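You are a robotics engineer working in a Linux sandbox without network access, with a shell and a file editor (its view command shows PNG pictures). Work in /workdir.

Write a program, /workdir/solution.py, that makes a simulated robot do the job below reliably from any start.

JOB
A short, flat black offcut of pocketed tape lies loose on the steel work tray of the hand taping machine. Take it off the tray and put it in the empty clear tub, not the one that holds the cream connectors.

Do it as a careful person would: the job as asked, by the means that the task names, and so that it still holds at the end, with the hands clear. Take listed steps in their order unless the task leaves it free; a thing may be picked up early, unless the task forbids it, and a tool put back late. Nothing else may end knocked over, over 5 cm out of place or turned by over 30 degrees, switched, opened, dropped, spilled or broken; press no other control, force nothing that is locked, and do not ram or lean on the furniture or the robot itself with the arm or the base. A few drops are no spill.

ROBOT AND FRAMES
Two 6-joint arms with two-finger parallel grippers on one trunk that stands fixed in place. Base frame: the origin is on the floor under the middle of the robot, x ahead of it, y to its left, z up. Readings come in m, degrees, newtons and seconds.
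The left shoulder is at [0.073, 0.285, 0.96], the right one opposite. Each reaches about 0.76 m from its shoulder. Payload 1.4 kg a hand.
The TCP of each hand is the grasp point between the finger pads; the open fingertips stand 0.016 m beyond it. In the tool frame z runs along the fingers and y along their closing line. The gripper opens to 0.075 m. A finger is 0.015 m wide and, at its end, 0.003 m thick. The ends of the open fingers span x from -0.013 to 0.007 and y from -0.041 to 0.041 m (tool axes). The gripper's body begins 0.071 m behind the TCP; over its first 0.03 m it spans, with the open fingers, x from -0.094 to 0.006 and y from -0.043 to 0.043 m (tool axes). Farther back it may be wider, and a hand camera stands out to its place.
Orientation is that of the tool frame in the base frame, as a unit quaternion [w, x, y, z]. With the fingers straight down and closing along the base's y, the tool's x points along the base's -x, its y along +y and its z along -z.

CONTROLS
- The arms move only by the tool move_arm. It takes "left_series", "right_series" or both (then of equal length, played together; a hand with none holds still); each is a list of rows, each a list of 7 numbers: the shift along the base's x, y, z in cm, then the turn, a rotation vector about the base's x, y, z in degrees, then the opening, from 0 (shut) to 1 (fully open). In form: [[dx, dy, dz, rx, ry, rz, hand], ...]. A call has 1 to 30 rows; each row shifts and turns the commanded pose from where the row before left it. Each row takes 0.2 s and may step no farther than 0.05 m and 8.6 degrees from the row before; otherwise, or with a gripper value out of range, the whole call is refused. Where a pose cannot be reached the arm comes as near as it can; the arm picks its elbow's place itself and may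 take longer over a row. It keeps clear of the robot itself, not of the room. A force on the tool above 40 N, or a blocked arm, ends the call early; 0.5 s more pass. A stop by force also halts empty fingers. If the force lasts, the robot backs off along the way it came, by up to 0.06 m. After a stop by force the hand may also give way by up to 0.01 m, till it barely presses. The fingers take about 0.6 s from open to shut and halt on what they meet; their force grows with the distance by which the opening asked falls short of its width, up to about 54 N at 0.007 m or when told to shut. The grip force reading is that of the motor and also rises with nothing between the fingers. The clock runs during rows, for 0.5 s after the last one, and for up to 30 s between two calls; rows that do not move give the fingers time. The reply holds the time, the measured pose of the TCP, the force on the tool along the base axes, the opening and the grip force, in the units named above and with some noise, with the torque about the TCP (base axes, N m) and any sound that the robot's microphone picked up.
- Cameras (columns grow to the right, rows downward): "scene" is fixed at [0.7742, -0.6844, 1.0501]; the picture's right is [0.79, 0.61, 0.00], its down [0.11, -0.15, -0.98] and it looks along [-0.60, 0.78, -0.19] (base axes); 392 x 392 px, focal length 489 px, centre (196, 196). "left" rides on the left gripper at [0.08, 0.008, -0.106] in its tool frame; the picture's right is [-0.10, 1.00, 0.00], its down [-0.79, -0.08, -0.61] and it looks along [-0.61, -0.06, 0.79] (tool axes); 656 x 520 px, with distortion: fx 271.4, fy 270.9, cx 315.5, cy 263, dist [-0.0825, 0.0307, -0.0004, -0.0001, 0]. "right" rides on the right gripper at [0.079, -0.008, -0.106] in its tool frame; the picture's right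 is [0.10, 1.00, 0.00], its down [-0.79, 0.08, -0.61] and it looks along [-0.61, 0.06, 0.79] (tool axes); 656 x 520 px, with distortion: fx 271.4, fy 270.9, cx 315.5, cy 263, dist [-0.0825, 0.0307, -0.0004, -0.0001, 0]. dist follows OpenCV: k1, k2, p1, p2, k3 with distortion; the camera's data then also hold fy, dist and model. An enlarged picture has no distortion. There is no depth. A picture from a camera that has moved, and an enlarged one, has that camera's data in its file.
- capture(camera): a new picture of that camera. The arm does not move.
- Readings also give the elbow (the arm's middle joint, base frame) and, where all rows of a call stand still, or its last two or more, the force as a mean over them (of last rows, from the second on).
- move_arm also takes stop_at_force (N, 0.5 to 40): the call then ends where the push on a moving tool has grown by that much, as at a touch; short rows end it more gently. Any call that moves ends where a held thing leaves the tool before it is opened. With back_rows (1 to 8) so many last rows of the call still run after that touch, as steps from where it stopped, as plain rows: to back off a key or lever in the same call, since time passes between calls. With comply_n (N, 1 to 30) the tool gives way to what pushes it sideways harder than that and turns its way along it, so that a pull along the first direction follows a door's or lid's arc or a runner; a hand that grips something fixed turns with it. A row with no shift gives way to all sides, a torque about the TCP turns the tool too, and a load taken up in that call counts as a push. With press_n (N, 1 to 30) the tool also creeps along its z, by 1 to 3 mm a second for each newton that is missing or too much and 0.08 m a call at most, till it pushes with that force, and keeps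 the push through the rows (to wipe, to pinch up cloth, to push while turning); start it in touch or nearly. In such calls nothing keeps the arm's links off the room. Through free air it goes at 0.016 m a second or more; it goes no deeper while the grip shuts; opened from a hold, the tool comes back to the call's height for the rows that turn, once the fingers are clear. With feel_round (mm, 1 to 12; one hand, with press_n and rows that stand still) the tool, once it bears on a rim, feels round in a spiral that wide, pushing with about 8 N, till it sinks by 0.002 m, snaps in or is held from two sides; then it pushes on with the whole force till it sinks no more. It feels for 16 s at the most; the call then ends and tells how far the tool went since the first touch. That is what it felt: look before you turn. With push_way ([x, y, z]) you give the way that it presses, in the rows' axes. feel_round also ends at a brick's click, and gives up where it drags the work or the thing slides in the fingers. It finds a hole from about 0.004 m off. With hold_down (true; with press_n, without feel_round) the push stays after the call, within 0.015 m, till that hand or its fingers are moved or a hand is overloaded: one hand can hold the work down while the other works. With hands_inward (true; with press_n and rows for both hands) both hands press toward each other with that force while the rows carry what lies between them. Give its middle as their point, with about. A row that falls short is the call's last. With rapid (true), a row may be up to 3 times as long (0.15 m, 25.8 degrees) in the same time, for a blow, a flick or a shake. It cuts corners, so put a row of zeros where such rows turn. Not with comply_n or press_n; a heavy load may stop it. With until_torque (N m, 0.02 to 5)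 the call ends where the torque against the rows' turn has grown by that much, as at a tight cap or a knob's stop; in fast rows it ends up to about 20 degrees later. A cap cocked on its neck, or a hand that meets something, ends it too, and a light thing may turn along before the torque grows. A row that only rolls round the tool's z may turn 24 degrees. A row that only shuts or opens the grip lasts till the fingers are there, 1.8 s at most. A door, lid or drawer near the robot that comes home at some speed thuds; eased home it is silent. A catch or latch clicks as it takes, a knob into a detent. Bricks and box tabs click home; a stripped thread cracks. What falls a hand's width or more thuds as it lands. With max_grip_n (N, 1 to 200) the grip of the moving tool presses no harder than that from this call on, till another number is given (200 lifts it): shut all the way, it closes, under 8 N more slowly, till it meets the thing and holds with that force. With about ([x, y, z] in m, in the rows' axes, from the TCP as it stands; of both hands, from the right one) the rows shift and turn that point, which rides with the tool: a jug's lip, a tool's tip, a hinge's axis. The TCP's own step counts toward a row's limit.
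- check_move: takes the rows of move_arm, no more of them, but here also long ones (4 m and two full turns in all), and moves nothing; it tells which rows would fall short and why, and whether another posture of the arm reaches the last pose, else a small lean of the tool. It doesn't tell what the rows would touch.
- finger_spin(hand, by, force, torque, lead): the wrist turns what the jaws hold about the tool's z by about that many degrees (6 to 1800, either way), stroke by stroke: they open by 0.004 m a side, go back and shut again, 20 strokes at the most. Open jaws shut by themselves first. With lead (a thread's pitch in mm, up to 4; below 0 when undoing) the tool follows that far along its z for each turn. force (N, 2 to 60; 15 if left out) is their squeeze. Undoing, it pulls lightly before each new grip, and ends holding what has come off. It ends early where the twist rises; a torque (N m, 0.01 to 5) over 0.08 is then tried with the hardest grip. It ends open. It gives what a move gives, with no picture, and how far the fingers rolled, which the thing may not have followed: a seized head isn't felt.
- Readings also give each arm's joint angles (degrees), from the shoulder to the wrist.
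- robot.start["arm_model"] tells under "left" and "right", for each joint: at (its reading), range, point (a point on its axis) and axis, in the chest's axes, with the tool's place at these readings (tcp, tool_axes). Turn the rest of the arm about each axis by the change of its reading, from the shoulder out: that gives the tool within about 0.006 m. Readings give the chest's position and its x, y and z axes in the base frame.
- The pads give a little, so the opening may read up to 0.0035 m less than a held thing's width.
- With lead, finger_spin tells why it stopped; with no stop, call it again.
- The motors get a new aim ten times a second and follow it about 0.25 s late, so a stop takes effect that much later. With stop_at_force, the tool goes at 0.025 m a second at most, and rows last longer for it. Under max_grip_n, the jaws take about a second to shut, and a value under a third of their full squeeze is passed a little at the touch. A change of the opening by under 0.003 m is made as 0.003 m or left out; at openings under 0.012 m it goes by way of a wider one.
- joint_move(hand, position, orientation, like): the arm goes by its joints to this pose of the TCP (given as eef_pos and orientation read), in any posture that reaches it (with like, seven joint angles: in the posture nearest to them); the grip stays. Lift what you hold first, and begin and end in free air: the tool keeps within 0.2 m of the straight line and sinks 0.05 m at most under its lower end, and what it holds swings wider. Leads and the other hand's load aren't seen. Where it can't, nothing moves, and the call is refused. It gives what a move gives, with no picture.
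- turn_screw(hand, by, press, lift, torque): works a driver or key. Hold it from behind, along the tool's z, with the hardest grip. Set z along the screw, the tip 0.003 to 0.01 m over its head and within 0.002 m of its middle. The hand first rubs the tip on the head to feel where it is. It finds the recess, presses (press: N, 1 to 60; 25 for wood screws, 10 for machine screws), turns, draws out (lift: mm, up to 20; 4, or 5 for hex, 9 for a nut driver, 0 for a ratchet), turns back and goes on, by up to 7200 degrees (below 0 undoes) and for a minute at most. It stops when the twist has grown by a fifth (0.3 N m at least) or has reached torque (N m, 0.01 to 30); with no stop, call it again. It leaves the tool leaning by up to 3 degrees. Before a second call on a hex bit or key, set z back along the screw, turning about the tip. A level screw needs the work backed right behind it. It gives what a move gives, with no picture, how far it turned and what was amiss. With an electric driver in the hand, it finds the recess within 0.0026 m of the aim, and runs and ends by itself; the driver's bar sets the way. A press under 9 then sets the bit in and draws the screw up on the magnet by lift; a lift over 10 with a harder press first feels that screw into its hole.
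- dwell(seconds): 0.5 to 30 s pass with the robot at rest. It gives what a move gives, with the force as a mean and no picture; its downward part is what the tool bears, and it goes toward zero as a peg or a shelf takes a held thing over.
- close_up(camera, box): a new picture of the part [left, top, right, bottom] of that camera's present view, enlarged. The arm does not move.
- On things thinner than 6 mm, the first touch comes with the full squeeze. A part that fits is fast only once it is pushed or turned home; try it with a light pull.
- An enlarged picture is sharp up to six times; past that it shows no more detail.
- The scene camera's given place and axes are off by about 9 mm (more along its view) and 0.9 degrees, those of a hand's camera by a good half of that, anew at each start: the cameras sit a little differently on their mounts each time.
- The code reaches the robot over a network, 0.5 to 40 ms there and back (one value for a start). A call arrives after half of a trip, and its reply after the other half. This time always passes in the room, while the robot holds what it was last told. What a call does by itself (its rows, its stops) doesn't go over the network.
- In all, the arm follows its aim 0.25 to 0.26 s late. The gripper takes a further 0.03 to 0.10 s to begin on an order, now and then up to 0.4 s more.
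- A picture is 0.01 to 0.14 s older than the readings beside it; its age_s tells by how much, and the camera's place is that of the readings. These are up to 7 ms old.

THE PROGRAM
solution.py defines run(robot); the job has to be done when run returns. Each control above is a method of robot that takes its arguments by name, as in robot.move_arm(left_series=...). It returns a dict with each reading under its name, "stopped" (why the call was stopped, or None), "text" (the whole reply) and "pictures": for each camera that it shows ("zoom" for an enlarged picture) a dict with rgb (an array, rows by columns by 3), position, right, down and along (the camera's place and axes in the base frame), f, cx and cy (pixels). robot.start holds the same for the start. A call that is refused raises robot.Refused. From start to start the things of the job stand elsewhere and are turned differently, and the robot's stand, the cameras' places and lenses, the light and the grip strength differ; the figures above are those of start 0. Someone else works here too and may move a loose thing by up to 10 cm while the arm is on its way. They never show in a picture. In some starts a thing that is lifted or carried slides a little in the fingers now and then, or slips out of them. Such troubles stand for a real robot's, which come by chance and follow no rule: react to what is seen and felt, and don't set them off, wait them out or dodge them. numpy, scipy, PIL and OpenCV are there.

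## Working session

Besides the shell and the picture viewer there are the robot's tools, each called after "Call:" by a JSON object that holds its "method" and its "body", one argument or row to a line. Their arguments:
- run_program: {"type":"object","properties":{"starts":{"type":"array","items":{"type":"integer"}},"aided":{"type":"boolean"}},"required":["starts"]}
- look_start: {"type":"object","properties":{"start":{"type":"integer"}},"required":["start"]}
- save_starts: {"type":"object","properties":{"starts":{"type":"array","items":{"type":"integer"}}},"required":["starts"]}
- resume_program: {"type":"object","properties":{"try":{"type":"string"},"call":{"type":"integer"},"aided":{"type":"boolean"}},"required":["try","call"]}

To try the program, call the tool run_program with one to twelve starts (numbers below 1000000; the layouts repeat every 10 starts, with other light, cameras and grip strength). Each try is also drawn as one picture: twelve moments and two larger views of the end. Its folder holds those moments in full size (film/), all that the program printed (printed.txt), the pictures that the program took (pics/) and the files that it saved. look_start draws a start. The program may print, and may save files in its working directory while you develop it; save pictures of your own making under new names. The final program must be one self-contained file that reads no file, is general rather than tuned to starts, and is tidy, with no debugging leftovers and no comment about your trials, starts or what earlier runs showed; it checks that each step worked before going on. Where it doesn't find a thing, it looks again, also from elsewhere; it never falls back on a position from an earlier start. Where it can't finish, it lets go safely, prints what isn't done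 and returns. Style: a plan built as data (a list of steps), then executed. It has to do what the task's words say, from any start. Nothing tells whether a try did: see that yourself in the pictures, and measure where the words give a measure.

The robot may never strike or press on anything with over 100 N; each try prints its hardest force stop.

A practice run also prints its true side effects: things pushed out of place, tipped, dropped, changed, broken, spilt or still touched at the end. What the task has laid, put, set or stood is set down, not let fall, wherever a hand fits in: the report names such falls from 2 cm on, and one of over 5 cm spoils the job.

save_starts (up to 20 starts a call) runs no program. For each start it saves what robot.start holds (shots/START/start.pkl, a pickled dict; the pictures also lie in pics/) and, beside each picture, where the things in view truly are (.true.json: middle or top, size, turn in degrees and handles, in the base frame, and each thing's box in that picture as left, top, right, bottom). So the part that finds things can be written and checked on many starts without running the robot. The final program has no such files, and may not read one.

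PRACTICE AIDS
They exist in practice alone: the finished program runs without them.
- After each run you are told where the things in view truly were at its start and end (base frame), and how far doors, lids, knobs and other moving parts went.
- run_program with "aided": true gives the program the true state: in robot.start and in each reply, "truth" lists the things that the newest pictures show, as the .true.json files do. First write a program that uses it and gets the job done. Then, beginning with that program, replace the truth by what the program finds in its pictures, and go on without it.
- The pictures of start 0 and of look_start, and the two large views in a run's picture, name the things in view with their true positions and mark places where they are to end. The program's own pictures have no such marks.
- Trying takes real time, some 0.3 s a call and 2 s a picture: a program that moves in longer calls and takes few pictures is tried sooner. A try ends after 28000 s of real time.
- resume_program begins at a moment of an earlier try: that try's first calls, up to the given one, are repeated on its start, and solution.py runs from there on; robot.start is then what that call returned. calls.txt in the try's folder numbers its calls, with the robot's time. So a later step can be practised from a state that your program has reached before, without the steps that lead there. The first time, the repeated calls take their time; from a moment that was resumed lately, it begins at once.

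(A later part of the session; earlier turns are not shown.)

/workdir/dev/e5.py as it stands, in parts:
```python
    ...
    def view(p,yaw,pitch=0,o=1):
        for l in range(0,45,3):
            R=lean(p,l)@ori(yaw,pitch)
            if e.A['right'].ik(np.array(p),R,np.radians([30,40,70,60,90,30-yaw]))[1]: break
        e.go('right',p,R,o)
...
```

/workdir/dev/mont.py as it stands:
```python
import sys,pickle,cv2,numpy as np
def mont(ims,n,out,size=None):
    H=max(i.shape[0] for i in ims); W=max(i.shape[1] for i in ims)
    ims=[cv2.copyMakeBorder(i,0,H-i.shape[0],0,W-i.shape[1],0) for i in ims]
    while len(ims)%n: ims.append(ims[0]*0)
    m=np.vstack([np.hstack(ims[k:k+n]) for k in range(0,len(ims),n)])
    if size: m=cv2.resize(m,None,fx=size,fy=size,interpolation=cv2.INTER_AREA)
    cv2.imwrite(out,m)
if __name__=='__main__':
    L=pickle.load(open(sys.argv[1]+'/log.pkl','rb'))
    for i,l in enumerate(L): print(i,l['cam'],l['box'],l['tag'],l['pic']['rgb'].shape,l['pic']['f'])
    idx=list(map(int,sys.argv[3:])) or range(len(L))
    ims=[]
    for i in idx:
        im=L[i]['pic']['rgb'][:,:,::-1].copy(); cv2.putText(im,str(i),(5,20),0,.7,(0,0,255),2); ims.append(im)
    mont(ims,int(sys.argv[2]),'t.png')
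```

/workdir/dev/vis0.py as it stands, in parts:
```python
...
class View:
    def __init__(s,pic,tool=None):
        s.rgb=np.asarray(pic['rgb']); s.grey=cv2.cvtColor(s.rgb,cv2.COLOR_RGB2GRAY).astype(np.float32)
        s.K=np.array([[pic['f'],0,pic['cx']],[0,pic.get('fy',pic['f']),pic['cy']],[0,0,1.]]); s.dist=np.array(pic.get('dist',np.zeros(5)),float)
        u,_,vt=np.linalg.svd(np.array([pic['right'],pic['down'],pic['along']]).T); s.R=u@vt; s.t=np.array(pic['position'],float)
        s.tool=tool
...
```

View /workdir/t.png

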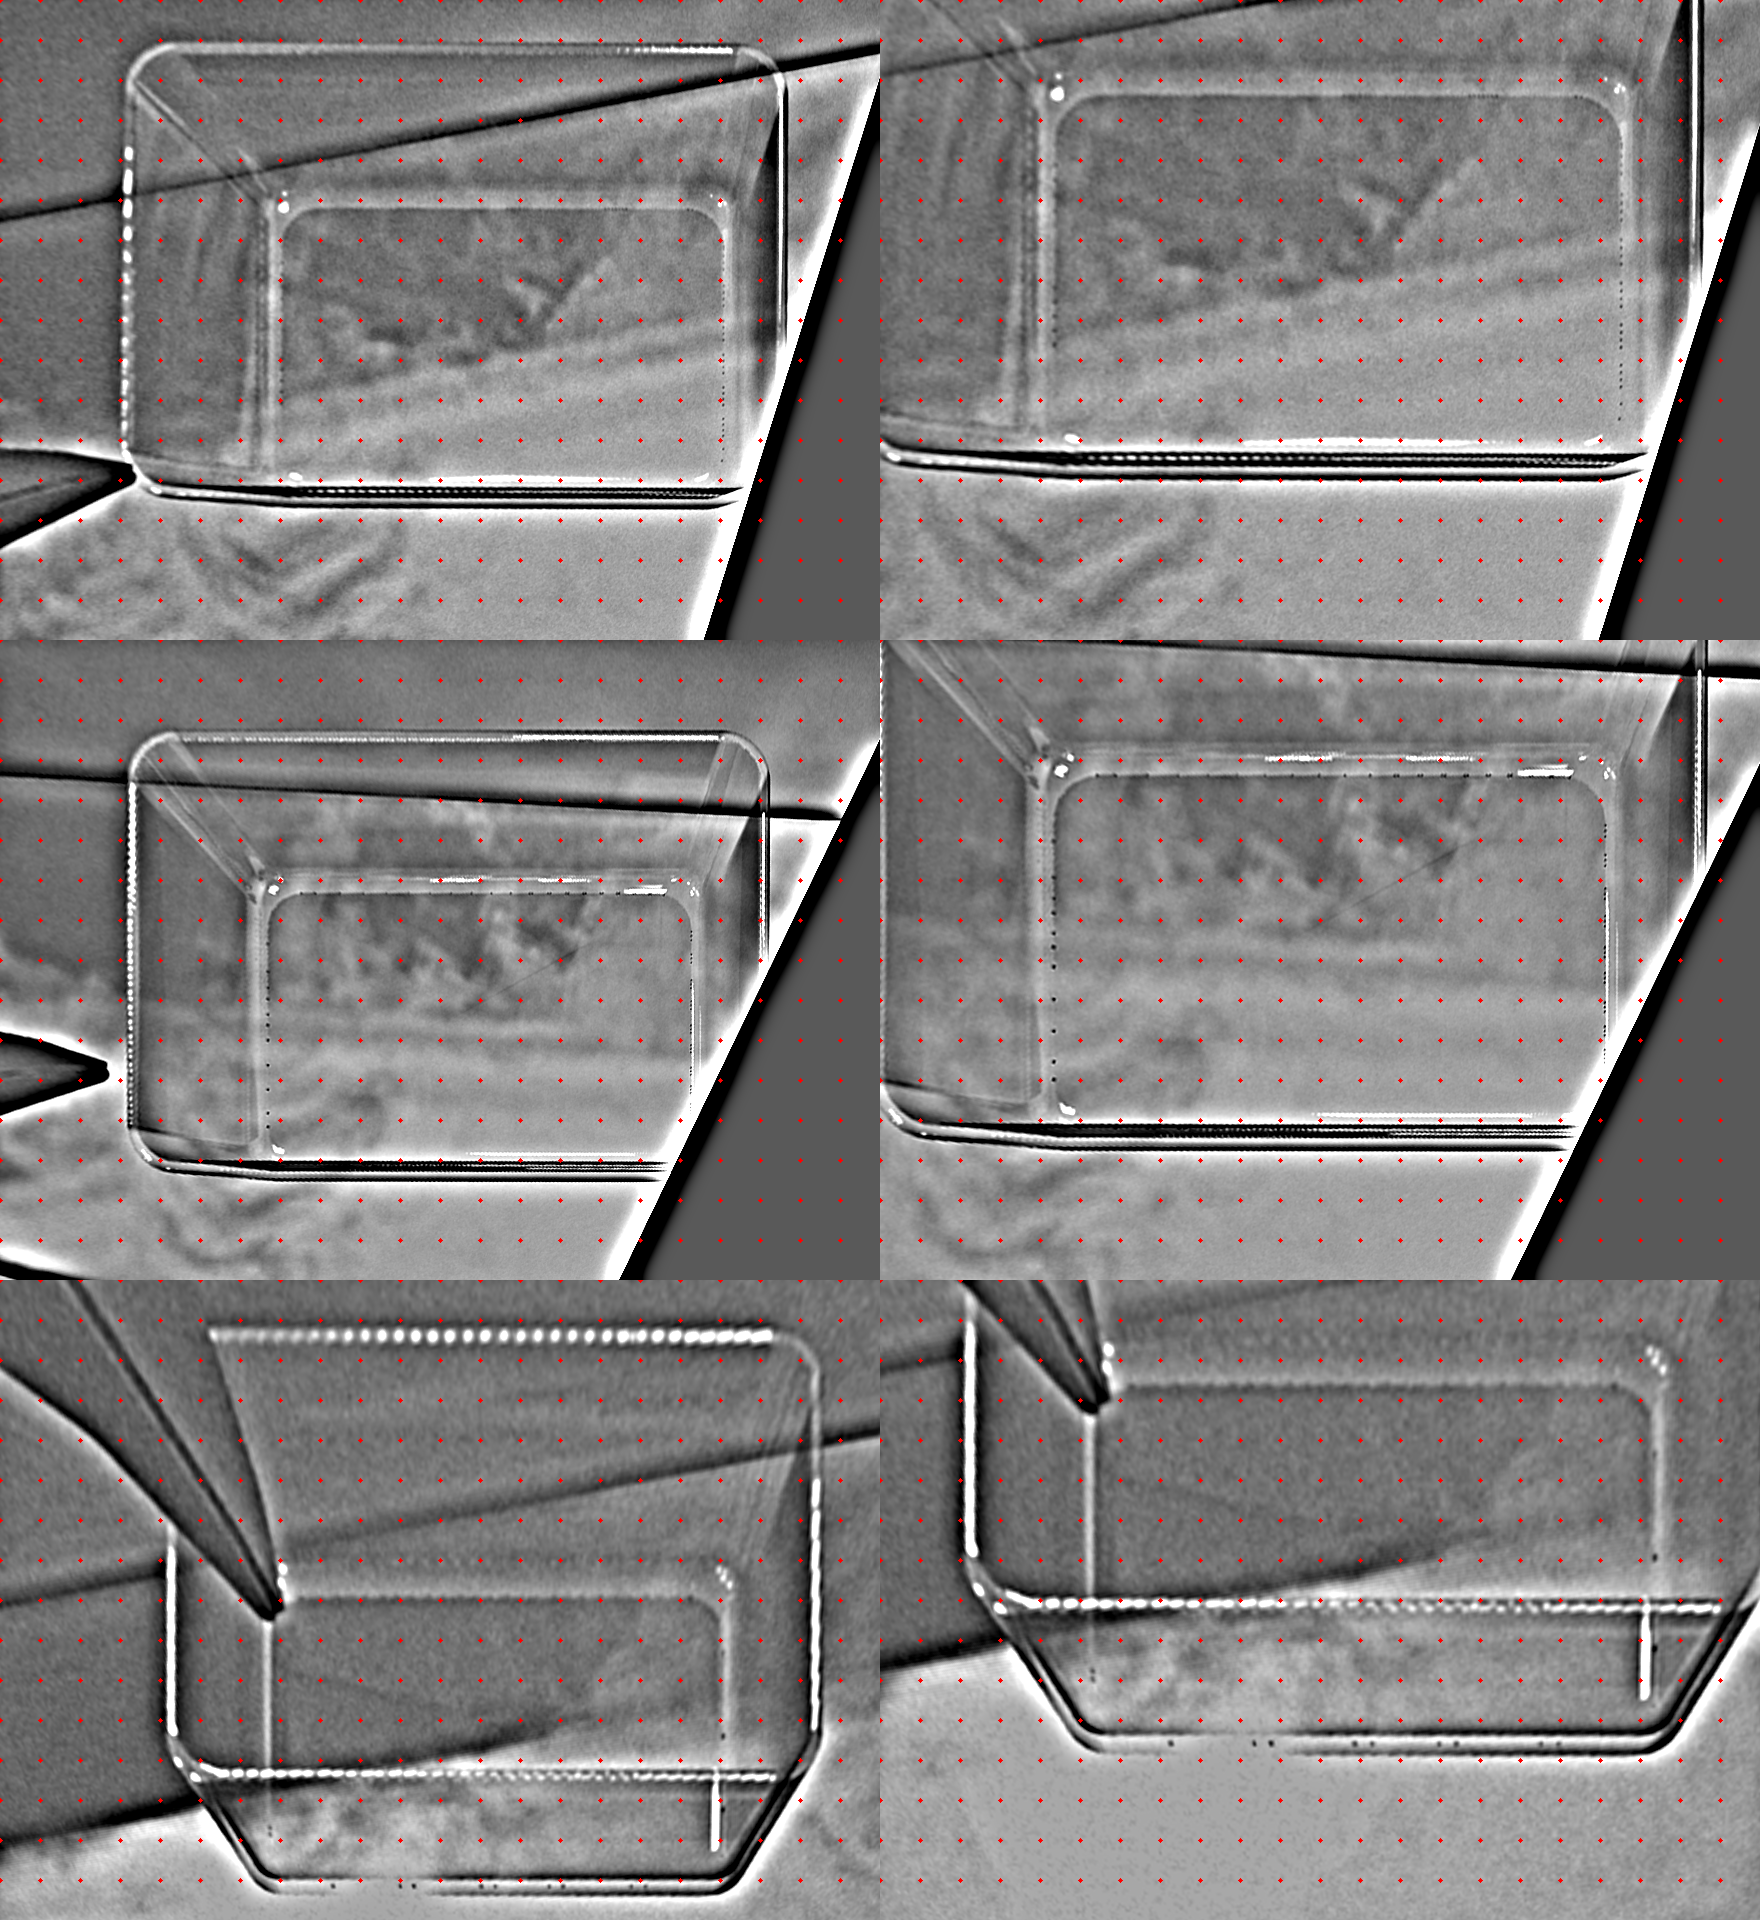

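```bash
cd /workdir; mkdir -p src; cat > src/a_base.py <<'E'
"""Take the tape offcut off the steel tray and put it in the empty clear tub.

The offcut is as long as the tub and the tub narrows downward, so the offcut
goes in sloping: one end is set on the floor in a corner, and the other end is
laid against the opposite corner, below the rim.

Poses are 4 x 4 matrices in the base frame. Lengths are in metres.
"""
import itertools
from collections import namedtuple

import cv2
import numpy as np
from scipy import ndimage
from scipy.optimize import least_squares
from scipy.spatial.transform import Rotation

DEG = np.pi / 180

# The offcut: x along it, z out of the face that shows the pockets.
TAPE_HALF = np.array([0.080, 0.012, 0.003])
POCKET_HALF = (0.0041, 0.0055)
POCKET_XS = (np.arange(10) - 4.5) * 0.016

# The tubs: origin in the middle of the foot, x along the long side.
TubShape = namedtuple("TubShape", "rim floor height")
EMPTY_TUB = TubShape(np.array([0.0795, 0.0545]), np.array([0.0726, 0.0476]), 0.060)
CONNECTOR_TUB = TubShape(np.array([0.0995, 0.067]), np.array([0.094, 0.0615]), 0.045)
TUB_FLOOR = 0.004

# The machine, as (lower corner, upper corner), from the top of its green button.
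BUTTON_HEIGHT = 0.722
BUTTON_RADIUS = 0.013
TRAY = np.array([[0.140, -0.157, -0.006], [0.400, 0.370, 0.014]])
MACHINE_PARTS = np.array([
    [[0.400, -0.160, 0.0], [0.404, 0.370, 0.135]],      # back wall of the tray
    [[0.240, -0.160, 0.0], [0.404, -0.156, 0.135]],     # side wall of the tray
    [[0.040, -0.160, 0.0], [0.122, 0.800, 0.055]],      # tape track
    [[0.120, 0.150, 0.0], [0.145, 0.200, 0.060]],       # sensor beside the track
    [[0.150, -0.800, -0.2], [0.280, -0.225, 0.200]],    # carrier reel
])

GRIP_FORCE = 20
TIP = np.array([0.0005, 0.0, 0.016])
FULL_OPENING = 0.075
PICK_OPENING = 0.044
RELEASE_OPENING = 0.034
TOOL_DOWN = np.diag([1.0, -1.0, -1.0])


class Setback(Exception):
    """A step did not work."""


# ---------------------------------------------------------------- geometry

def turn(vector):
    return cv2.Rodrigues(np.asarray(vector, float))[0]


def turn_vector(rotation):
    return Rotation.from_matrix(rotation).as_rotvec()


def yaw_pitch_roll(yaw, pitch=0.0, roll=0.0):
    return turn([0, 0, yaw]) @ turn([0, pitch, 0]) @ turn([roll, 0, 0])


def frame(rotation=np.eye(3), position=(0, 0, 0)):
    pose = np.eye(4)
    pose[:3, :3], pose[:3, 3] = rotation, position
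    return pose


def inverse(pose):
    return frame(pose[:3, :3].T, -pose[:3, :3].T @ pose[:3, 3])


def carry(pose, points):
    return np.asarray(points, float) @ pose[:3, :3].T + pose[:3, 3]


def shifted(pose, shift):
    return frame(pose[:3, :3], pose[:3, 3] + shift)


def turned(pose, rotation):
    """The pose turned about its own origin; the rotation is in base axes."""
    return frame(rotation @ pose[:3, :3], pose[:3, 3])


def between(start, end, share):
    twist = turn_vector(end[:3, :3] @ start[:3, :3].T)
    return shifted(turned(start, turn(share * twist)), share * (end - start)[:3, 3])


def apart(a, b):
    """Distance and angle between two poses."""
    return np.linalg.norm((a - b)[:3, 3]), np.linalg.norm(turn_vector(a[:3, :3] @ b[:3, :3].T))


def unit(vectors):
    return vectors / np.linalg.norm(vectors, axis=-1, keepdims=True)


def box_points(low, high, step):
    axes = [np.linspace(a, b, int(np.ceil(abs(b - a) / step)) + 1) for a, b in zip(low, high)]
    return np.array(list(itertools.product(*axes)))


def box_distance(points, middle, half):
    """Signed distance from a box, in two or three dimensions."""
    over = np.abs(points - middle) - half
    return np.linalg.norm(np.maximum(over, 0), axis=-1) + np.minimum(over.max(-1), 0)


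def like(pose, other):
    """The pose of a thing with two equal ends, with its x pointing as the other's does."""
    return pose if pose[:3, 0] @ other[:3, 0] >= 0 else pose @ frame(turn([0, 0, np.pi]))


TAPE_CORNERS = box_points(-TAPE_HALF, TAPE_HALF, 1.0)
TAPE_POINTS = box_points(-TAPE_HALF, TAPE_HALF, 0.008)


def gripper_parts(opening):
    """Convex pieces that make up the gripper, as their corners in the tool frame."""
    sections = [(0.016, -0.005, 0.003), (-0.009, -0.030, 0.008), (-0.034, -0.058, 0.018),
                (-0.045, -0.094, 0.024), (-0.061, -0.094, 0.024)]    # z, heel's x, thickness
    parts = []
    for side in (-1, 1):
        rings = [[(x, side * (opening / 2 + y), z) for x in (heel, 0.007) for y in (0, thick)]
                 for z, heel, thick in sections]
        parts += [np.array(a + b) for a, b in zip(rings, rings[1:])]
    parts.append(box_points((-0.094, -0.043, -0.055), (0.007, 0.043, -0.101), 1.0))
    parts.append(box_points((-0.095, -0.030, -0.101), (-0.014, 0.030, -0.170), 1.0))
    return parts


def gripper_points(opening, camera):
    """Points on the gripper's skin, in the tool frame; camera is its camera's place."""
    points = [box_points(camera - (0.018, 0.015, 0.025), camera + (0.022, 0.015, 0.012), 0.012)]
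    for part in gripper_parts(opening):
        for i, j in itertools.combinations(range(8), 2):
            if i ^ j in (1, 2, 4):
                count = int(np.linalg.norm(part[i] - part[j]) / 0.004) + 2
                points.append(np.linspace(part[i], part[j], count))
    return np.vstack(points)

E
cat > src/b_vision.py <<'E'

# ---------------------------------------------------------------- pictures

def camera_pose(picture):
    axes = np.array([picture["right"], picture["down"], picture["along"]], float).T
    return frame(Rotation.from_matrix(axes).as_matrix(), picture["position"])


class View:
    """A hand camera's picture, with the best known poses of the camera and the tool."""

    def __init__(self, picture, camera, tool, opening):
        self.rgb = np.asarray(picture["rgb"], np.uint8)
        self.grey = cv2.cvtColor(self.rgb, cv2.COLOR_RGB2GRAY).astype(np.float32)
        self.lens = np.array([[picture["f"], 0, picture["cx"] - 0.5],
                              [0, picture.get("fy", picture["f"]), picture["cy"] - 0.5],
                              [0, 0, 1]])
        self.dist = np.array(picture.get("dist", np.zeros(5)), float)
        self.camera, self.tool, self.opening = camera, tool, opening
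        self.hidden = np.zeros(self.grey.shape, np.uint8)
        for part in gripper_parts(opening):
            self.hide(carry(tool, part), 0.001)

    def project(self, points):
        local = carry(inverse(self.camera), points)
        flat = np.clip(local[..., :2] / np.maximum(local[..., 2:], 1e-3), -3, 3)
        r2 = (flat ** 2).sum(-1, keepdims=True)
        flat = flat * (1 + r2 * (self.dist[0] + r2 * self.dist[1]))
        return flat * self.lens[[0, 1], [0, 1]] + self.lens[:2, 2]

    def rays(self, pixels):
        flat = cv2.undistortPoints(np.asarray(pixels, float).reshape(-1, 1, 2), self.lens, self.dist)
        return unit(np.c_[flat[:, 0], np.ones(len(flat))] @ self.camera[:3, :3].T)

    def hide(self, corners, margin):
        """Leave out what lies behind a convex thing."""
        grown = (corners[:, None] + box_points([-margin] * 3, [margin] * 3, 1.0)).reshape(-1, 3)
        cv2.fillConvexPoly(self.hidden, cv2.convexHull(self.project(grown).astype(np.int32)), 1)

    def sample(self, points, image=None):
        """The picture's values at a 2-D array of points, and which of them can be seen."""
        pixels = self.project(points).astype(np.float32)
        values = cv2.remap(self.grey if image is None else image, pixels, None, cv2.INTER_LINEAR,
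                           borderMode=cv2.BORDER_REPLICATE)
        return values, cv2.remap(self.hidden, pixels, None, cv2.INTER_NEAREST, borderValue=1) == 0

    def smoothed(self, pose, size):
        """The grey picture without the detail that is finer than size at the pose."""
        pixels = size * self.lens[0, 0] / np.linalg.norm((pose - self.camera)[:3, 3])
        return cv2.GaussianBlur(self.grey, (0, 0), max(pixels, 0.3))


def plane_grid(plane, half, step):
    x, y = np.meshgrid(*[np.arange(-h, h + step / 2, step) for h in half], indexing="ij")
    return carry(plane, np.stack([x, y, 0 * x], -1))


def levelling_turn(view, limit):
    """The turn that lines the picture's straight edges up with the room's three axes."""
    ends = cv2.createLineSegmentDetector().detect(view.grey.astype(np.uint8))[0].reshape(-1, 2, 2)
    length = np.linalg.norm(ends[:, 0] - ends[:, 1], axis=1)
    column, row = ends.mean(1).astype(int).T
    near_gripper = cv2.dilate(view.hidden, np.ones((25, 25), np.uint8))
    keep = (length > 14) & (near_gripper[row, column] == 0)
    normals = unit(np.cross(view.rays(ends[keep, 0]), view.rays(ends[keep, 1])))
    weight = np.minimum(length[keep], 120) / 50

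    def misses(vector):
        return np.abs(normals @ turn(vector).T).min(1)

    def support(vector):
        return weight @ np.exp(-(misses(vector) / DEG) ** 2) * (1 - 0.1 * (vector @ vector) / limit ** 2)

    best = max(box_points([-limit] * 3, [limit] * 3, DEG), key=support)
    for scale in (DEG, DEG / 2):
        best = least_squares(lambda v: misses(v) * np.sqrt(weight), best, loss="arctan", f_scale=scale).x
    return turn(best)


# An edge of a model: its ends, and whether its left side, seen from the model's
# +z, is the brighter (1) or the darker one (-1), or it is just a fine line (0).
Edge = namedtuple("Edge", "start end shade weight")
Fit = namedtuple("Fit", "pose score seen")


def edge_answers(view, image, edges, pose, offsets):
    """How strongly each edge shows when moved sideways by each offset, from 0 to 1."""
    start, end = carry(pose, [e.start for e in edges]), carry(pose, [e.end for e in edges])
    middle = (start + end) / 2
    left = unit(np.cross(view.camera[:3, 3] - middle, end - start))
    along = np.linspace(start, end, 12, axis=1)
    points = along[:, :, None] + offsets[:, None] * left[:, None, None]
    values, seen = view.sample(points.reshape(-1, len(offsets), 3), image)
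    profile = np.log(values + 25).reshape(points.shape[:3]).mean(1)
    seen = ndimage.minimum_filter1d(seen.reshape(points.shape[:3]).all(1), 9, axis=1)
    pixel = np.linalg.norm(middle - view.camera[:3, 3], axis=1).mean() / view.lens[0, 0]
    blur = max(0.0005, 0.6 * pixel) / (offsets[1] - offsets[0])
    slope = ndimage.gaussian_filter1d(profile, blur, order=1, mode="nearest") * blur
    bend = ndimage.gaussian_filter1d(profile - profile.mean(1, keepdims=True), blur, order=2,
                                     mode="nearest") * blur ** 2
    shade = np.array([e.shade for e in edges])[:, None]
    strength = np.where(shade == 0, np.hypot(slope, 1.5 * bend) / 0.02, np.maximum(slope * shade, 0) / 0.08)
    return seen * strength / (1 + strength), seen[:, len(offsets) // 2], middle, left


def fit_edges(view, edges, guess, shift_spread, turn_spread, reaches):
    """Move a model from the guessed pose till its edges lie on the picture's edges."""
    pose, image = guess, view.smoothed(guess, 0.0002)
    weight = np.array([e.weight for e in edges], float)
    trust = np.diag(1 / np.r_[np.ones(3) * shift_spread, np.ones(3) * turn_spread] ** 2)
    for reach in reaches:
        offsets = np.arange(-round(reach * 12000) - 8, round(reach * 12000) + 9) * 0.00025
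        answers, seen, middle, left = edge_answers(view, image, edges, pose, offsets)
        moves = np.c_[left, np.cross(middle - pose[:3, 3], left)]
        so_far = np.r_[(pose - guess)[:3, 3], turn_vector(pose[:3, :3] @ guess[:3, :3].T)]
        step = np.zeros(6)
        for _ in range(8):
            away = offsets - (moves @ step)[:, None]
            near = np.exp(-0.5 * (away / reach) ** 2)
            pull = answers ** 3 * near
            target = (pull @ offsets) / (pull.sum(1) + 1e-12)
            sure = weight * seen * (answers * near).max(1) / reach ** 2
            step = np.linalg.solve((moves.T * sure) @ moves + trust,
                                   moves.T @ (sure * target) - trust @ so_far)
        pose = shifted(turned(pose, turn(step[3:])), step[:3])
    offsets = np.arange(-16, 17) * 0.00025
    answers, seen, _, _ = edge_answers(view, image, edges, pose, offsets)
    standing_out = answers[:, 14:19].max(1) - np.percentile(answers, 25, axis=1)
    weight_seen = weight * seen
    return Fit(pose, weight_seen @ standing_out / max(weight_seen.sum(), 1e-9), weight_seen.sum() / weight.sum())


def rectangle_edges(middle, half, shade, weight, piece=1.0, round_corner=0.0):
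    """The edges of a level rectangle, with its inside on their left."""
    corners = [np.add(middle, (a * half[0], b * half[1], 0)) for a, b in ((1, 1), (-1, 1), (-1, -1), (1, -1))]
    edges = []
    for a, b in zip(corners, corners[1:] + corners[:1]):
        trim = unit(b - a) * round_corner
        stops = np.linspace(a + trim, b - trim, int(np.linalg.norm(b - a) / piece) + 2)
        edges += [Edge(p, q, shade, weight) for p, q in zip(stops, stops[1:])]
    return edges


# ---------------------------------------------------------------- finding things

def find_button(view):
    """The top of the machine's round green button, or None."""
    red, green, blue = np.moveaxis(cv2.GaussianBlur(view.rgb, (0, 0), 1).astype(float), -1, 0)
    is_green = (green > 1.25 * red + 5) & (green > 1.05 * blue + 5) & (green > 70)
    eye = view.camera[:3, 3]
    found = []
    for outline in cv2.findContours(is_green.astype(np.uint8), cv2.RETR_LIST, cv2.CHAIN_APPROX_NONE)[0]:
        rays = view.rays(outline)
        if len(rays) < 30 or rays[:, 2].max() > -0.5:
            continue
        ring = eye + rays * (BUTTON_HEIGHT - eye[2]) / rays[:, 2:]
        middle = (ring.min(0) + ring.max(0)) / 2
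        radii = np.linalg.norm(ring - middle, axis=1)
        around, _ = view.sample(middle + 2.2 * (ring - middle)[None])
        misfit = abs(radii.mean() / BUTTON_RADIUS - 1) + 2 * radii.std() / radii.mean()
        if misfit < 0.6 and np.median(around) > 120:
            found.append((misfit, middle))
    return min(found, key=lambda f: f[0])[1] if found else None


def finger_edges(opening):
    """The outline of the two fingertips as their camera sees it, in the tool frame."""
    edges = []
    for side in (-1, 1):
        outline = [(-0.025, 0.0, -0.004), (-0.015, 0.0, 0.006), (-0.005, 0.0, 0.016), (0.006, 0.0005, 0.016),
                   (0.006, 0.0025, 0.016), (0.006, 0.003, 0.014), (0.006, 0.005, 0.004), (0.006, 0.007, -0.006)]
        points = [np.array([x, side * (opening / 2 + y), z]) for x, y, z in outline]
        edges += [Edge(points[i], points[i + 1], side, 4 if i == 3 else 1) for i in (0, 1, 3, 5, 6)]
    return edges


TAPE_OUTLINE = rectangle_edges((0, 0, TAPE_HALF[2]), TAPE_HALF, -1, 0.7, piece=0.017, round_corner=0.001)
TAPE_EDGES = TAPE_OUTLINE + [edge for x in POCKET_XS for edge in rectangle_edges(
    (x, 0, TAPE_HALF[2]), POCKET_HALF, 1, 1.0, round_corner=0.001)]


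def pocket_rows(view, plane, half):
    """Rows of evenly spaced light spots near a plane, as (spot numbers, points), best first."""
    grid = plane_grid(plane, half, 0.001)
    grey, seen = view.sample(grid, view.smoothed(plane, 0.0005))
    shade = ndimage.gaussian_filter(np.log(grey + 25), 2.8)
    xx, yy = ndimage.correlate1d(shade, [1, -2, 1], 0), ndimage.correlate1d(shade, [1, -2, 1], 1)
    xy = np.gradient(np.gradient(shade, axis=0), axis=1)
    spot = -((xx + yy) / 2 + np.hypot((xx - yy) / 2, xy)) * 2.8 ** 2 * seen
    peaks = np.argwhere((spot == ndimage.maximum_filter(spot, 9)) & (spot > 0.015))
    strength, spots = spot[tuple(peaks.T)], grid[tuple(peaks.T)]
    gaps = np.linalg.norm(spots[:, None] - spots, axis=2)
    rows = []
    for first, second in np.argwhere((gaps > 0.011) & (gaps < 0.026)):
        row, stride, number = {0: first, 1: second}, spots[second] - spots[first], 1
        while number < len(POCKET_XS) - 1 and number - max(row) < 3:
            number += 1
            last = max(row)
            misses = np.linalg.norm(spots - spots[row[last]] - stride * (number - last), axis=1)
            if misses.min() < 0.2 * np.linalg.norm(stride):
                row[number] = misses.argmin()
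                stride = (stride + (spots[row[number]] - spots[row[last]]) / (number - last)) / 2
        if len(row) >= 4:
            rows.append(row)
    rows.sort(key=lambda row: -np.sqrt(strength[list(row.values())]).sum())
    taken, chosen = set(), []
    for row in rows:
        if len(taken & set(row.values())) < 2:
            taken |= set(row.values())
            chosen.append((np.array(list(row)), spots[list(row.values())]))
    return chosen[:4]


def pose_from_pockets(view, plane, xs, spots):
    """The offcut's pose that puts the pockets at xs on the lines of sight to the spots."""
    eye, normal = view.camera[:3, 3], plane[:3, 2]
    sights, along = unit(spots - eye), unit(spots[-1] - spots[0])
    flat = frame(np.c_[along, np.cross(normal, along), normal], spots.mean(0) - along * xs.mean())
    pockets = np.c_[xs, 0 * xs, 0 * xs + TAPE_HALF[2]]

    def pose(change):
        return flat @ frame(yaw_pitch_roll(change[3], change[4]), change[:3])

    def misses(change):
        off = np.cross(carry(pose(change), pockets) - eye, sights).ravel()
        return np.r_[off / 0.0007, change[2] / 0.03, change[4] / (15 * DEG)]

    return pose(least_squares(misses, np.zeros(5), loss="soft_l1").x)


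def find_tape(view, plane, half):
    """The offcut with its pockets toward the camera, near a rectangle of a plane, or None."""
    fits = []
    for numbers, spots in pocket_rows(view, plane, half):
        for first in range(len(POCKET_XS) - numbers.max()):
            guess = pose_from_pockets(view, plane, POCKET_XS[first + numbers], spots)
            fits.append(fit_edges(view, TAPE_EDGES, guess, 0.01, 10 * DEG, (0.0015, 0.001, 0.0006, 0.0006)))
        if any(fit.score > 0.45 for fit in fits):
            break
    fits = [fit for fit in fits if fit.score > 0.25 and fit.seen > 0.4]
    return max(fits, key=lambda fit: fit.score * fit.seen ** 0.3, default=None)


def cream_spots(view, plane, half):
    """Points of a plane at which the picture shows the connectors' cream and gold."""
    grid = plane_grid(plane, half, 0.002)
    rgb, seen = view.sample(grid, cv2.GaussianBlur(view.rgb, (0, 0), 1.5))
    red, green, blue = np.moveaxis(np.log(rgb + 15.0), -1, 0)
    yellow = (red + green) / 2 - blue
    cream = seen & (yellow > np.median(yellow[seen]) + 0.2) & (red - green < 0.3) if seen.any() else seen
    return grid[ndimage.binary_opening(cream, np.ones((3, 3)))]


def tub_edges(shape, eye):
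    """The lines that a clear tub shows to a camera at eye, in the tub's frame."""
    def from_outside(edge):
        outward = unit(np.cross(edge.end - edge.start, (0, 0, 1)))
        return (eye - edge.start) @ outward > 0.004 + 0.09 * eye[2]

    rim = rectangle_edges((0, 0, shape.height - 0.0005), shape.rim, 0, 1.0, 0.022, 0.011)
    foot = rectangle_edges((0, 0, 0.001), shape.floor + 0.001, 0, 0.4, 0.022, 0.011)
    floor = rectangle_edges((0, 0, TUB_FLOOR), shape.floor - 0.0036, 0, 0.4, 0.022, 0.009)
    return rim + [e for e in foot if from_outside(e)] + [e for e in floor if not from_outside(e)]


def tub_guesses(view, shape, ground, half, yaws):
    """Poses on a rectangle of the ground plane at which a tub's rim and foot meet lines."""
    step = 0.0015
    image = view.smoothed(ground, 0.0005)
    span = np.array(half) + 0.11
    layers = []
    for height, size, weight in ((shape.height, shape.rim, 1.0), (0.002, shape.floor - 0.001, 0.4)):
        grey, seen = view.sample(plane_grid(ground @ frame(position=(0, 0, height)), span, step / 2), image)
        shade = ndimage.gaussian_filter(np.log(grey + 25), 1.0)
        dx, dy = np.gradient(shade)
        moments = [ndimage.gaussian_filter(m, 1.5)[::2, ::2] for m in (dx * dx, dx * dy, dy * dy)]
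        layers.append((moments, ndimage.minimum_filter(seen, 7)[::2, ::2], size, weight))
    centres = plane_grid(np.eye(4), span, step / 2)[::2, ::2]
    outside = np.any(np.abs(centres[..., :2]) > half, -1)
    guesses = []
    for yaw in yaws:
        total = 0
        for (xx, xy, yy), seen, size, weight in layers:
            for axis in (0, 1):
                c, s = np.cos(yaw + axis * np.pi / 2), np.sin(yaw + axis * np.pi / 2)
                across, along = c * c * xx + 2 * c * s * xy + s * s * yy, s * s * xx - 2 * c * s * xy + c * c * yy
                strength = np.sqrt(np.maximum(across - 2 * along, 0)) / 0.006
                line = np.where(seen, strength / (1 + strength), 0.2).astype(np.float32)
                run = np.linspace(-1, 1, 24) * (size[1 - axis] - 0.011)
                for side in (-1, 1):
                    cells = np.rint((side * size[axis] * np.array([c, s]) + np.outer(run, [-s, c])) / step)
                    mean = sum(np.roll(line, -cell, (0, 1)) for cell in cells.astype(int)) / len(run)
                    total = total + weight * np.log(mean + 0.15)
        total[outside] = -np.inf
        for _ in range(2):
            cell = np.unravel_index(total.argmax(), total.shape)
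            guesses.append((total[cell], ground @ frame(turn([0, 0, yaw]), centres[cell])))
            total[np.linalg.norm(centres - centres[cell], axis=-1) < 0.02] = -np.inf
    chosen = []
    for _, pose in sorted(guesses, key=lambda guess: -guess[0]):
        if all(np.any(np.array(apart(like(pose, other), other)) > (0.008, 5 * DEG)) for other in chosen):
            chosen.append(pose)
    return chosen


def fit_tub(view, shape, guess):
    edges = tub_edges(shape, carry(inverse(guess), view.camera[:3, 3]))
    return fit_edges(view, edges, guess, 0.005, np.array([0.7, 0.7, 3]) * DEG, (0.003, 0.002, 0.0012, 0.0008))

E
cat > dev/load.py <<'E'
import sys,glob,pickle,json,time
sys.path.insert(0,'/workdir/dev')
for f in sorted(glob.glob('/workdir/src/*.py')): exec(compile(open(f).read(),f,'exec'))
from mont import mont
np.set_printoptions(precision=1,suppress=True,linewidth=200)
def rpose(r,h='right'):
    q=r[h+'_orientation']; return frame(Rotation.from_quat([q[1],q[2],q[3],q[0]]).as_matrix(),r[h+'_eef_pos'])
def mkview(pic,read,E=np.eye(3),h='right',d=(0,0,0)):
    T=rpose(read,h); M=inverse(T)@camera_pose(pic); T=turned(T,E); return View(pic,T@shifted(M,d),T,read[h+'_width'])
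def draw(im,v,edges,pose,col,k=1):
    for e in edges:
        a,b=((v.project(carry(pose,[e.start,e.end]))+.5)*k-.5)*16; cv2.line(im,tuple(a.astype(int)),tuple(b.astype(int)),col,1,cv2.LINE_AA,4)
def ypr(T): return Rotation.from_matrix(T[:3,:3]).as_euler('ZYX',degrees=True)
def err(T,t,dz=0):
    y=ypr(T); y[0]=(y[0]-t['yaw']+90)%180-90; return np.r_[(T[:3,3]+[0,0,dz]-t['centre'])*1000,y]
E
cat > dev/t1.py <<'E'
exec(open('/workdir/dev/load.py').read())
ims=[]
for i in range(20):
    s=pickle.load(open(f'shots/{i}/start.pkl','rb')); th={t['name']:t for t in json.load(open(f'shots/{i}/pics/000_right.true.json'))['things']}
    for h in('right','left'):
        t0=time.time(); v=mkview(s['pictures'][h],s,h=h); E=levelling_turn(v,8*DEG); v=mkview(s['pictures'][h],s,E,h); t1=time.time()
        b=find_button(v); 
        if b is None: print(i,h,'no button'); continue
        f=find_tape(v,frame(position=b+TRAY.mean(0)+[0,0,.02]),(.15,.28)); t2=time.time()
        print(i,h,turn_vector(E)/DEG,(b-th['near hand taper feed button']['handles'][0])*1000,None if f is None else (err(f.pose,th['tape sample']),round(f.score,2),round(f.seen,2)),round(t1-t0,2),round(t2-t1,2))
E
python3 dev/t1.py
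```

```text
0 right [-1.3  4.7 -2.4] [5.2 0.1 0. ] (array([ 4.2,  6.4, -9.5, -0.5,  0.4, -2.3]), np.float64(0.5), np.float64(1.0)) 0.2 0.08
0 left [ 0.8 -1.9  1.1] [-1.3  4.6  0. ] (array([-4. ,  6.9,  7.1,  0.2,  1.4,  2.7]), np.float64(0.45), np.float64(1.0)) 0.21 0.47
1 right [ 1.  -0.1 -1.3] [-4.8 -0.2  0. ] (array([-5.6, -0.7,  6.7, -0.1, -0.5,  4.5]), np.float64(0.49), np.float64(1.0)) 0.21 0.08
1 left [-0.5  1.4 -5.2] [ 4.2 -1.3  0. ] (array([-125.2,  180.5,  127. ,  -10.2,   -3.6,   -7.1]), np.float64(0.31), np.float64(0.99)) 0.19 0.24
2 right [-1.2  2.1  0.9] [2.6 8.5 0. ] (array([ 2.8, 10. , -1.4,  0.4,  1.1,  2.7]), np.float64(0.41), np.float64(0.78)) 0.18 0.43
2 left [ 0.8 -0.5  1.2] [-2.9 -0.7  0. ] (array([-3.6,  1.7,  9.4, -0.3, -0.1,  2.2]), np.float64(0.48), np.float64(0.98)) 0.21 0.07
3 right [ 0.3  0.  -2.5] [-1.1 -5.3  0. ] (array([-5.2, -5.1,  5.1, -0.1,  1.8, -2.9]), np.float64(0.38), np.float64(0.73)) 0.18 0.57
3 left [0.6 0.5 2.3] [ 2.3 -3.5  0. ] (array([ 3.4, -6.1, -5.3, -0.4,  0.3, -8.8]), np.float64(0.35), np.float64(0.8)) 0.19 0.6
4 right [-1.2 -2.8  0.2] [ 2.  -1.3  0. ] (array([-1.5,  1.7,  0.2, -0.8, -1.6,  3.8]), np.float64(0.47), np.float64(1.0)) 0.2 0.07
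4 left [-1.4 -0.7  1.8] [-7.1  4.4  0. ] (array([-18.3, 232.4,  84.9,   2.8,   2.6,  -3.4]), np.float64(0.25), np.float64(0.49)) 0.19 0.51
5 right [-2.6  2.   0.3] [ 2.1 -4.8  0. ] (array([-3.8, -2.9,  5.2, -1.4,  2.6, -2.9]), np.float64(0.45), np.float64(0.67)) 0.18 0.22
5 left [0.3 1.1 5.2] [ 7.  -2.5  0. ] (array([-150.9,  234.5,  112.8,   15.4,    0.3,   14.7]), np.float64(0.32), np.float64(0.96)) 0.19 0.57
6 right [ 1.4 -1.2 -0.2] [-3.  -1.7  0. ] (array([-3.4, -0.6,  3. ,  0.1,  0.2, -5.5]), np.float64(0.47), np.float64(1.0)) 0.2 0.07
6 left [ 2.4 -2.  -5.3] [1.4 2.7 0. ] (array([-5.2,  3.9,  6. ,  2.5,  4.3,  0.1]), np.float64(0.45), np.float64(0.45)) 0.21 0.59
7 right [ 1.6  0.1 -2.7] [ 9.5 -5.2  0. ] (array([  8.2,  -2.6, -11.6,   0.8,   0.3,   3.5]), np.float64(0.45), np.float64(1.0)) 0.2 0.42
7 left [ 0.3  2.4 -2.2] [-0.9 -2.9  0. ] (array([-3.3, -3. ,  4. ,  0.6, -1.5,  0.7]), np.float64(0.5), np.float64(1.0)) 0.21 0.06
8 right [-1.5 -2.5 -2.8] [-1.   0.6  0. ] (array([-2.4,  1.9,  2.5, -1.2, -1.5,  3.8]), np.float64(0.39), np.float64(0.9)) 0.19 0.56
8 left [1.4 0.3 0.1] [-2.2 -6.6  0. ] None 0.2 0.14
9 right [0.2 0.  2.6] [5.4 1.4 0. ] (array([ 4.8,  3.8, -1.3,  0.2, -0.4,  2.7]), np.float64(0.54), np.float64(1.0)) 0.2 0.07
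9 left [-2.2  3.4 -1.1] [-7.9 -2.3  0. ] (array([-9.6, -1.9,  6.3,  0.8,  1. ,  4.5]), np.float64(0.34), np.float64(0.96)) 0.17 0.2
10 right [ 0.1  4.5 -2.7] [2.5 1.2 0. ] (array([ 5.6,  3.8, -0.8,  1.7,  2.8,  4.6]), np.float64(0.44), np.float64(0.75)) 0.17 0.48
10 left [ 0.7 -1.9  0.9] [-1.7 -1.7  0. ] (array([-3. ,  0.1, 10. ,  0. ,  0.2,  2.7]), np.float64(0.5), np.float64(1.0)) 0.22 0.08
11 right [-0.   0.3 -1.6] [ 5.5 -0.9  0. ] (array([  6.4,   4.3, -10. ,   0.4,  -0.4,   5.3]), np.float64(0.43), np.float64(0.91)) 0.2 0.29
11 left [-0.3  0.6 -5.3] [ 2.8 -4.9  0. ] (array([-127.2,  181.6,  132.9,   -6.7,  -10.4,  -11.6]), np.float64(0.34), np.float64(1.0)) 0.19 0.37
12 right [-0.9  2.2  1.5] [4.2 8.5 0. ] (array([ 5. , 10.8, -3.4,  0. ,  0.3,  3.3]), np.float64(0.49), np.float64(0.79)) 0.18 0.07
12 left [ 0.5 -0.6  1.2] [-1.2  3.6  0. ] (array([-2.9,  5.3,  8. ,  0. ,  0.3,  2. ]), np.float64(0.54), np.float64(0.82)) 0.2 0.07
13 right [-0.  -0.3 -2.5] [-3.5 -5.1  0. ] (array([-6.8, -5.8,  8.3, -0.3,  1.3, -1.9]), np.float64(0.55), np.float64(0.78)) 0.2 0.1
13 left [-0.5  1.1  2.1] [-4.8 -2.   0. ] (array([-130.8,  -19.3,  119.5,   29.4,    3.4,   -6.7]), np.float64(0.35), np.float64(0.98)) 0.19 0.49
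14 right [-0.9 -3.   0.4] [ 1.3 -5.4  0. ] (array([ 0.8, -3.7,  1.7, -0.1,  0.3, -4.9]), np.float64(0.42), np.float64(0.88)) 0.2 0.57
14 left [-1.6 -0.5  1.8] [-1.4 -0.8  0. ] None 0.2 0.03
15 right [-2.4  2.5 -0.1] [4.7 6.1 0. ] (array([ 7.1,  9.6, -3. ,  0.5,  1.4,  3.1]), np.float64(0.52), np.float64(0.65)) 0.2 0.07
15 left [0.7 0.8 4.8] [-1.7 -0.7  0. ] (array([-6.1,  0.4,  4. ,  2.8, -3.7, -2.2]), np.float64(0.54), np.float64(0.49)) 0.19 0.24
16 right [ 1.7 -0.6 -0.9] [ 0.7 -5.6  0. ] (array([ 0.6, -5. ,  1.9,  2. ,  2.3,  4.6]), np.float64(0.45), np.float64(0.99)) 0.19 0.07
16 left [ 2.3 -2.  -5.2] [-1.2  2.8  0. ] (array([-123.6,    8.3,  116.7,  -26.3,   -1.8,  -10.6]), np.float64(0.35), np.float64(1.0)) 0.2 0.52
17 right no button
17 left [ 0.5  2.1 -2.3] [-0.  -5.8  0. ] (array([ 0.8, -8.6, -1.1,  0.2,  0.7, -2.4]), np.float64(0.38), np.float64(1.0)) 0.19 0.21
18 right [-1.5 -2.5 -2.9] [ 1.5 -0.2  0. ] (array([2. , 0.2, 3.4, 0.2, 0.3, 4.1]), np.float64(0.48), np.float64(0.7)) 0.18 0.33
18 left [ 1.4  0.1 -0.9] [-7.6 -1.4  0. ] (array([-165.3,   93.2,  127.7,  -11.4,    3.8,   11.3]), np.float64(0.36), np.float64(0.99)) 0.21 0.42
19 right no button
19 left [-2.1  2.8 -1.4] [2.3 3.2 0. ] (array([-2.4,  6.2, 12.1,  1.1,  2.3,  0.7]), np.float64(0.51), np.float64(0.88)) 0.21 0.07
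```

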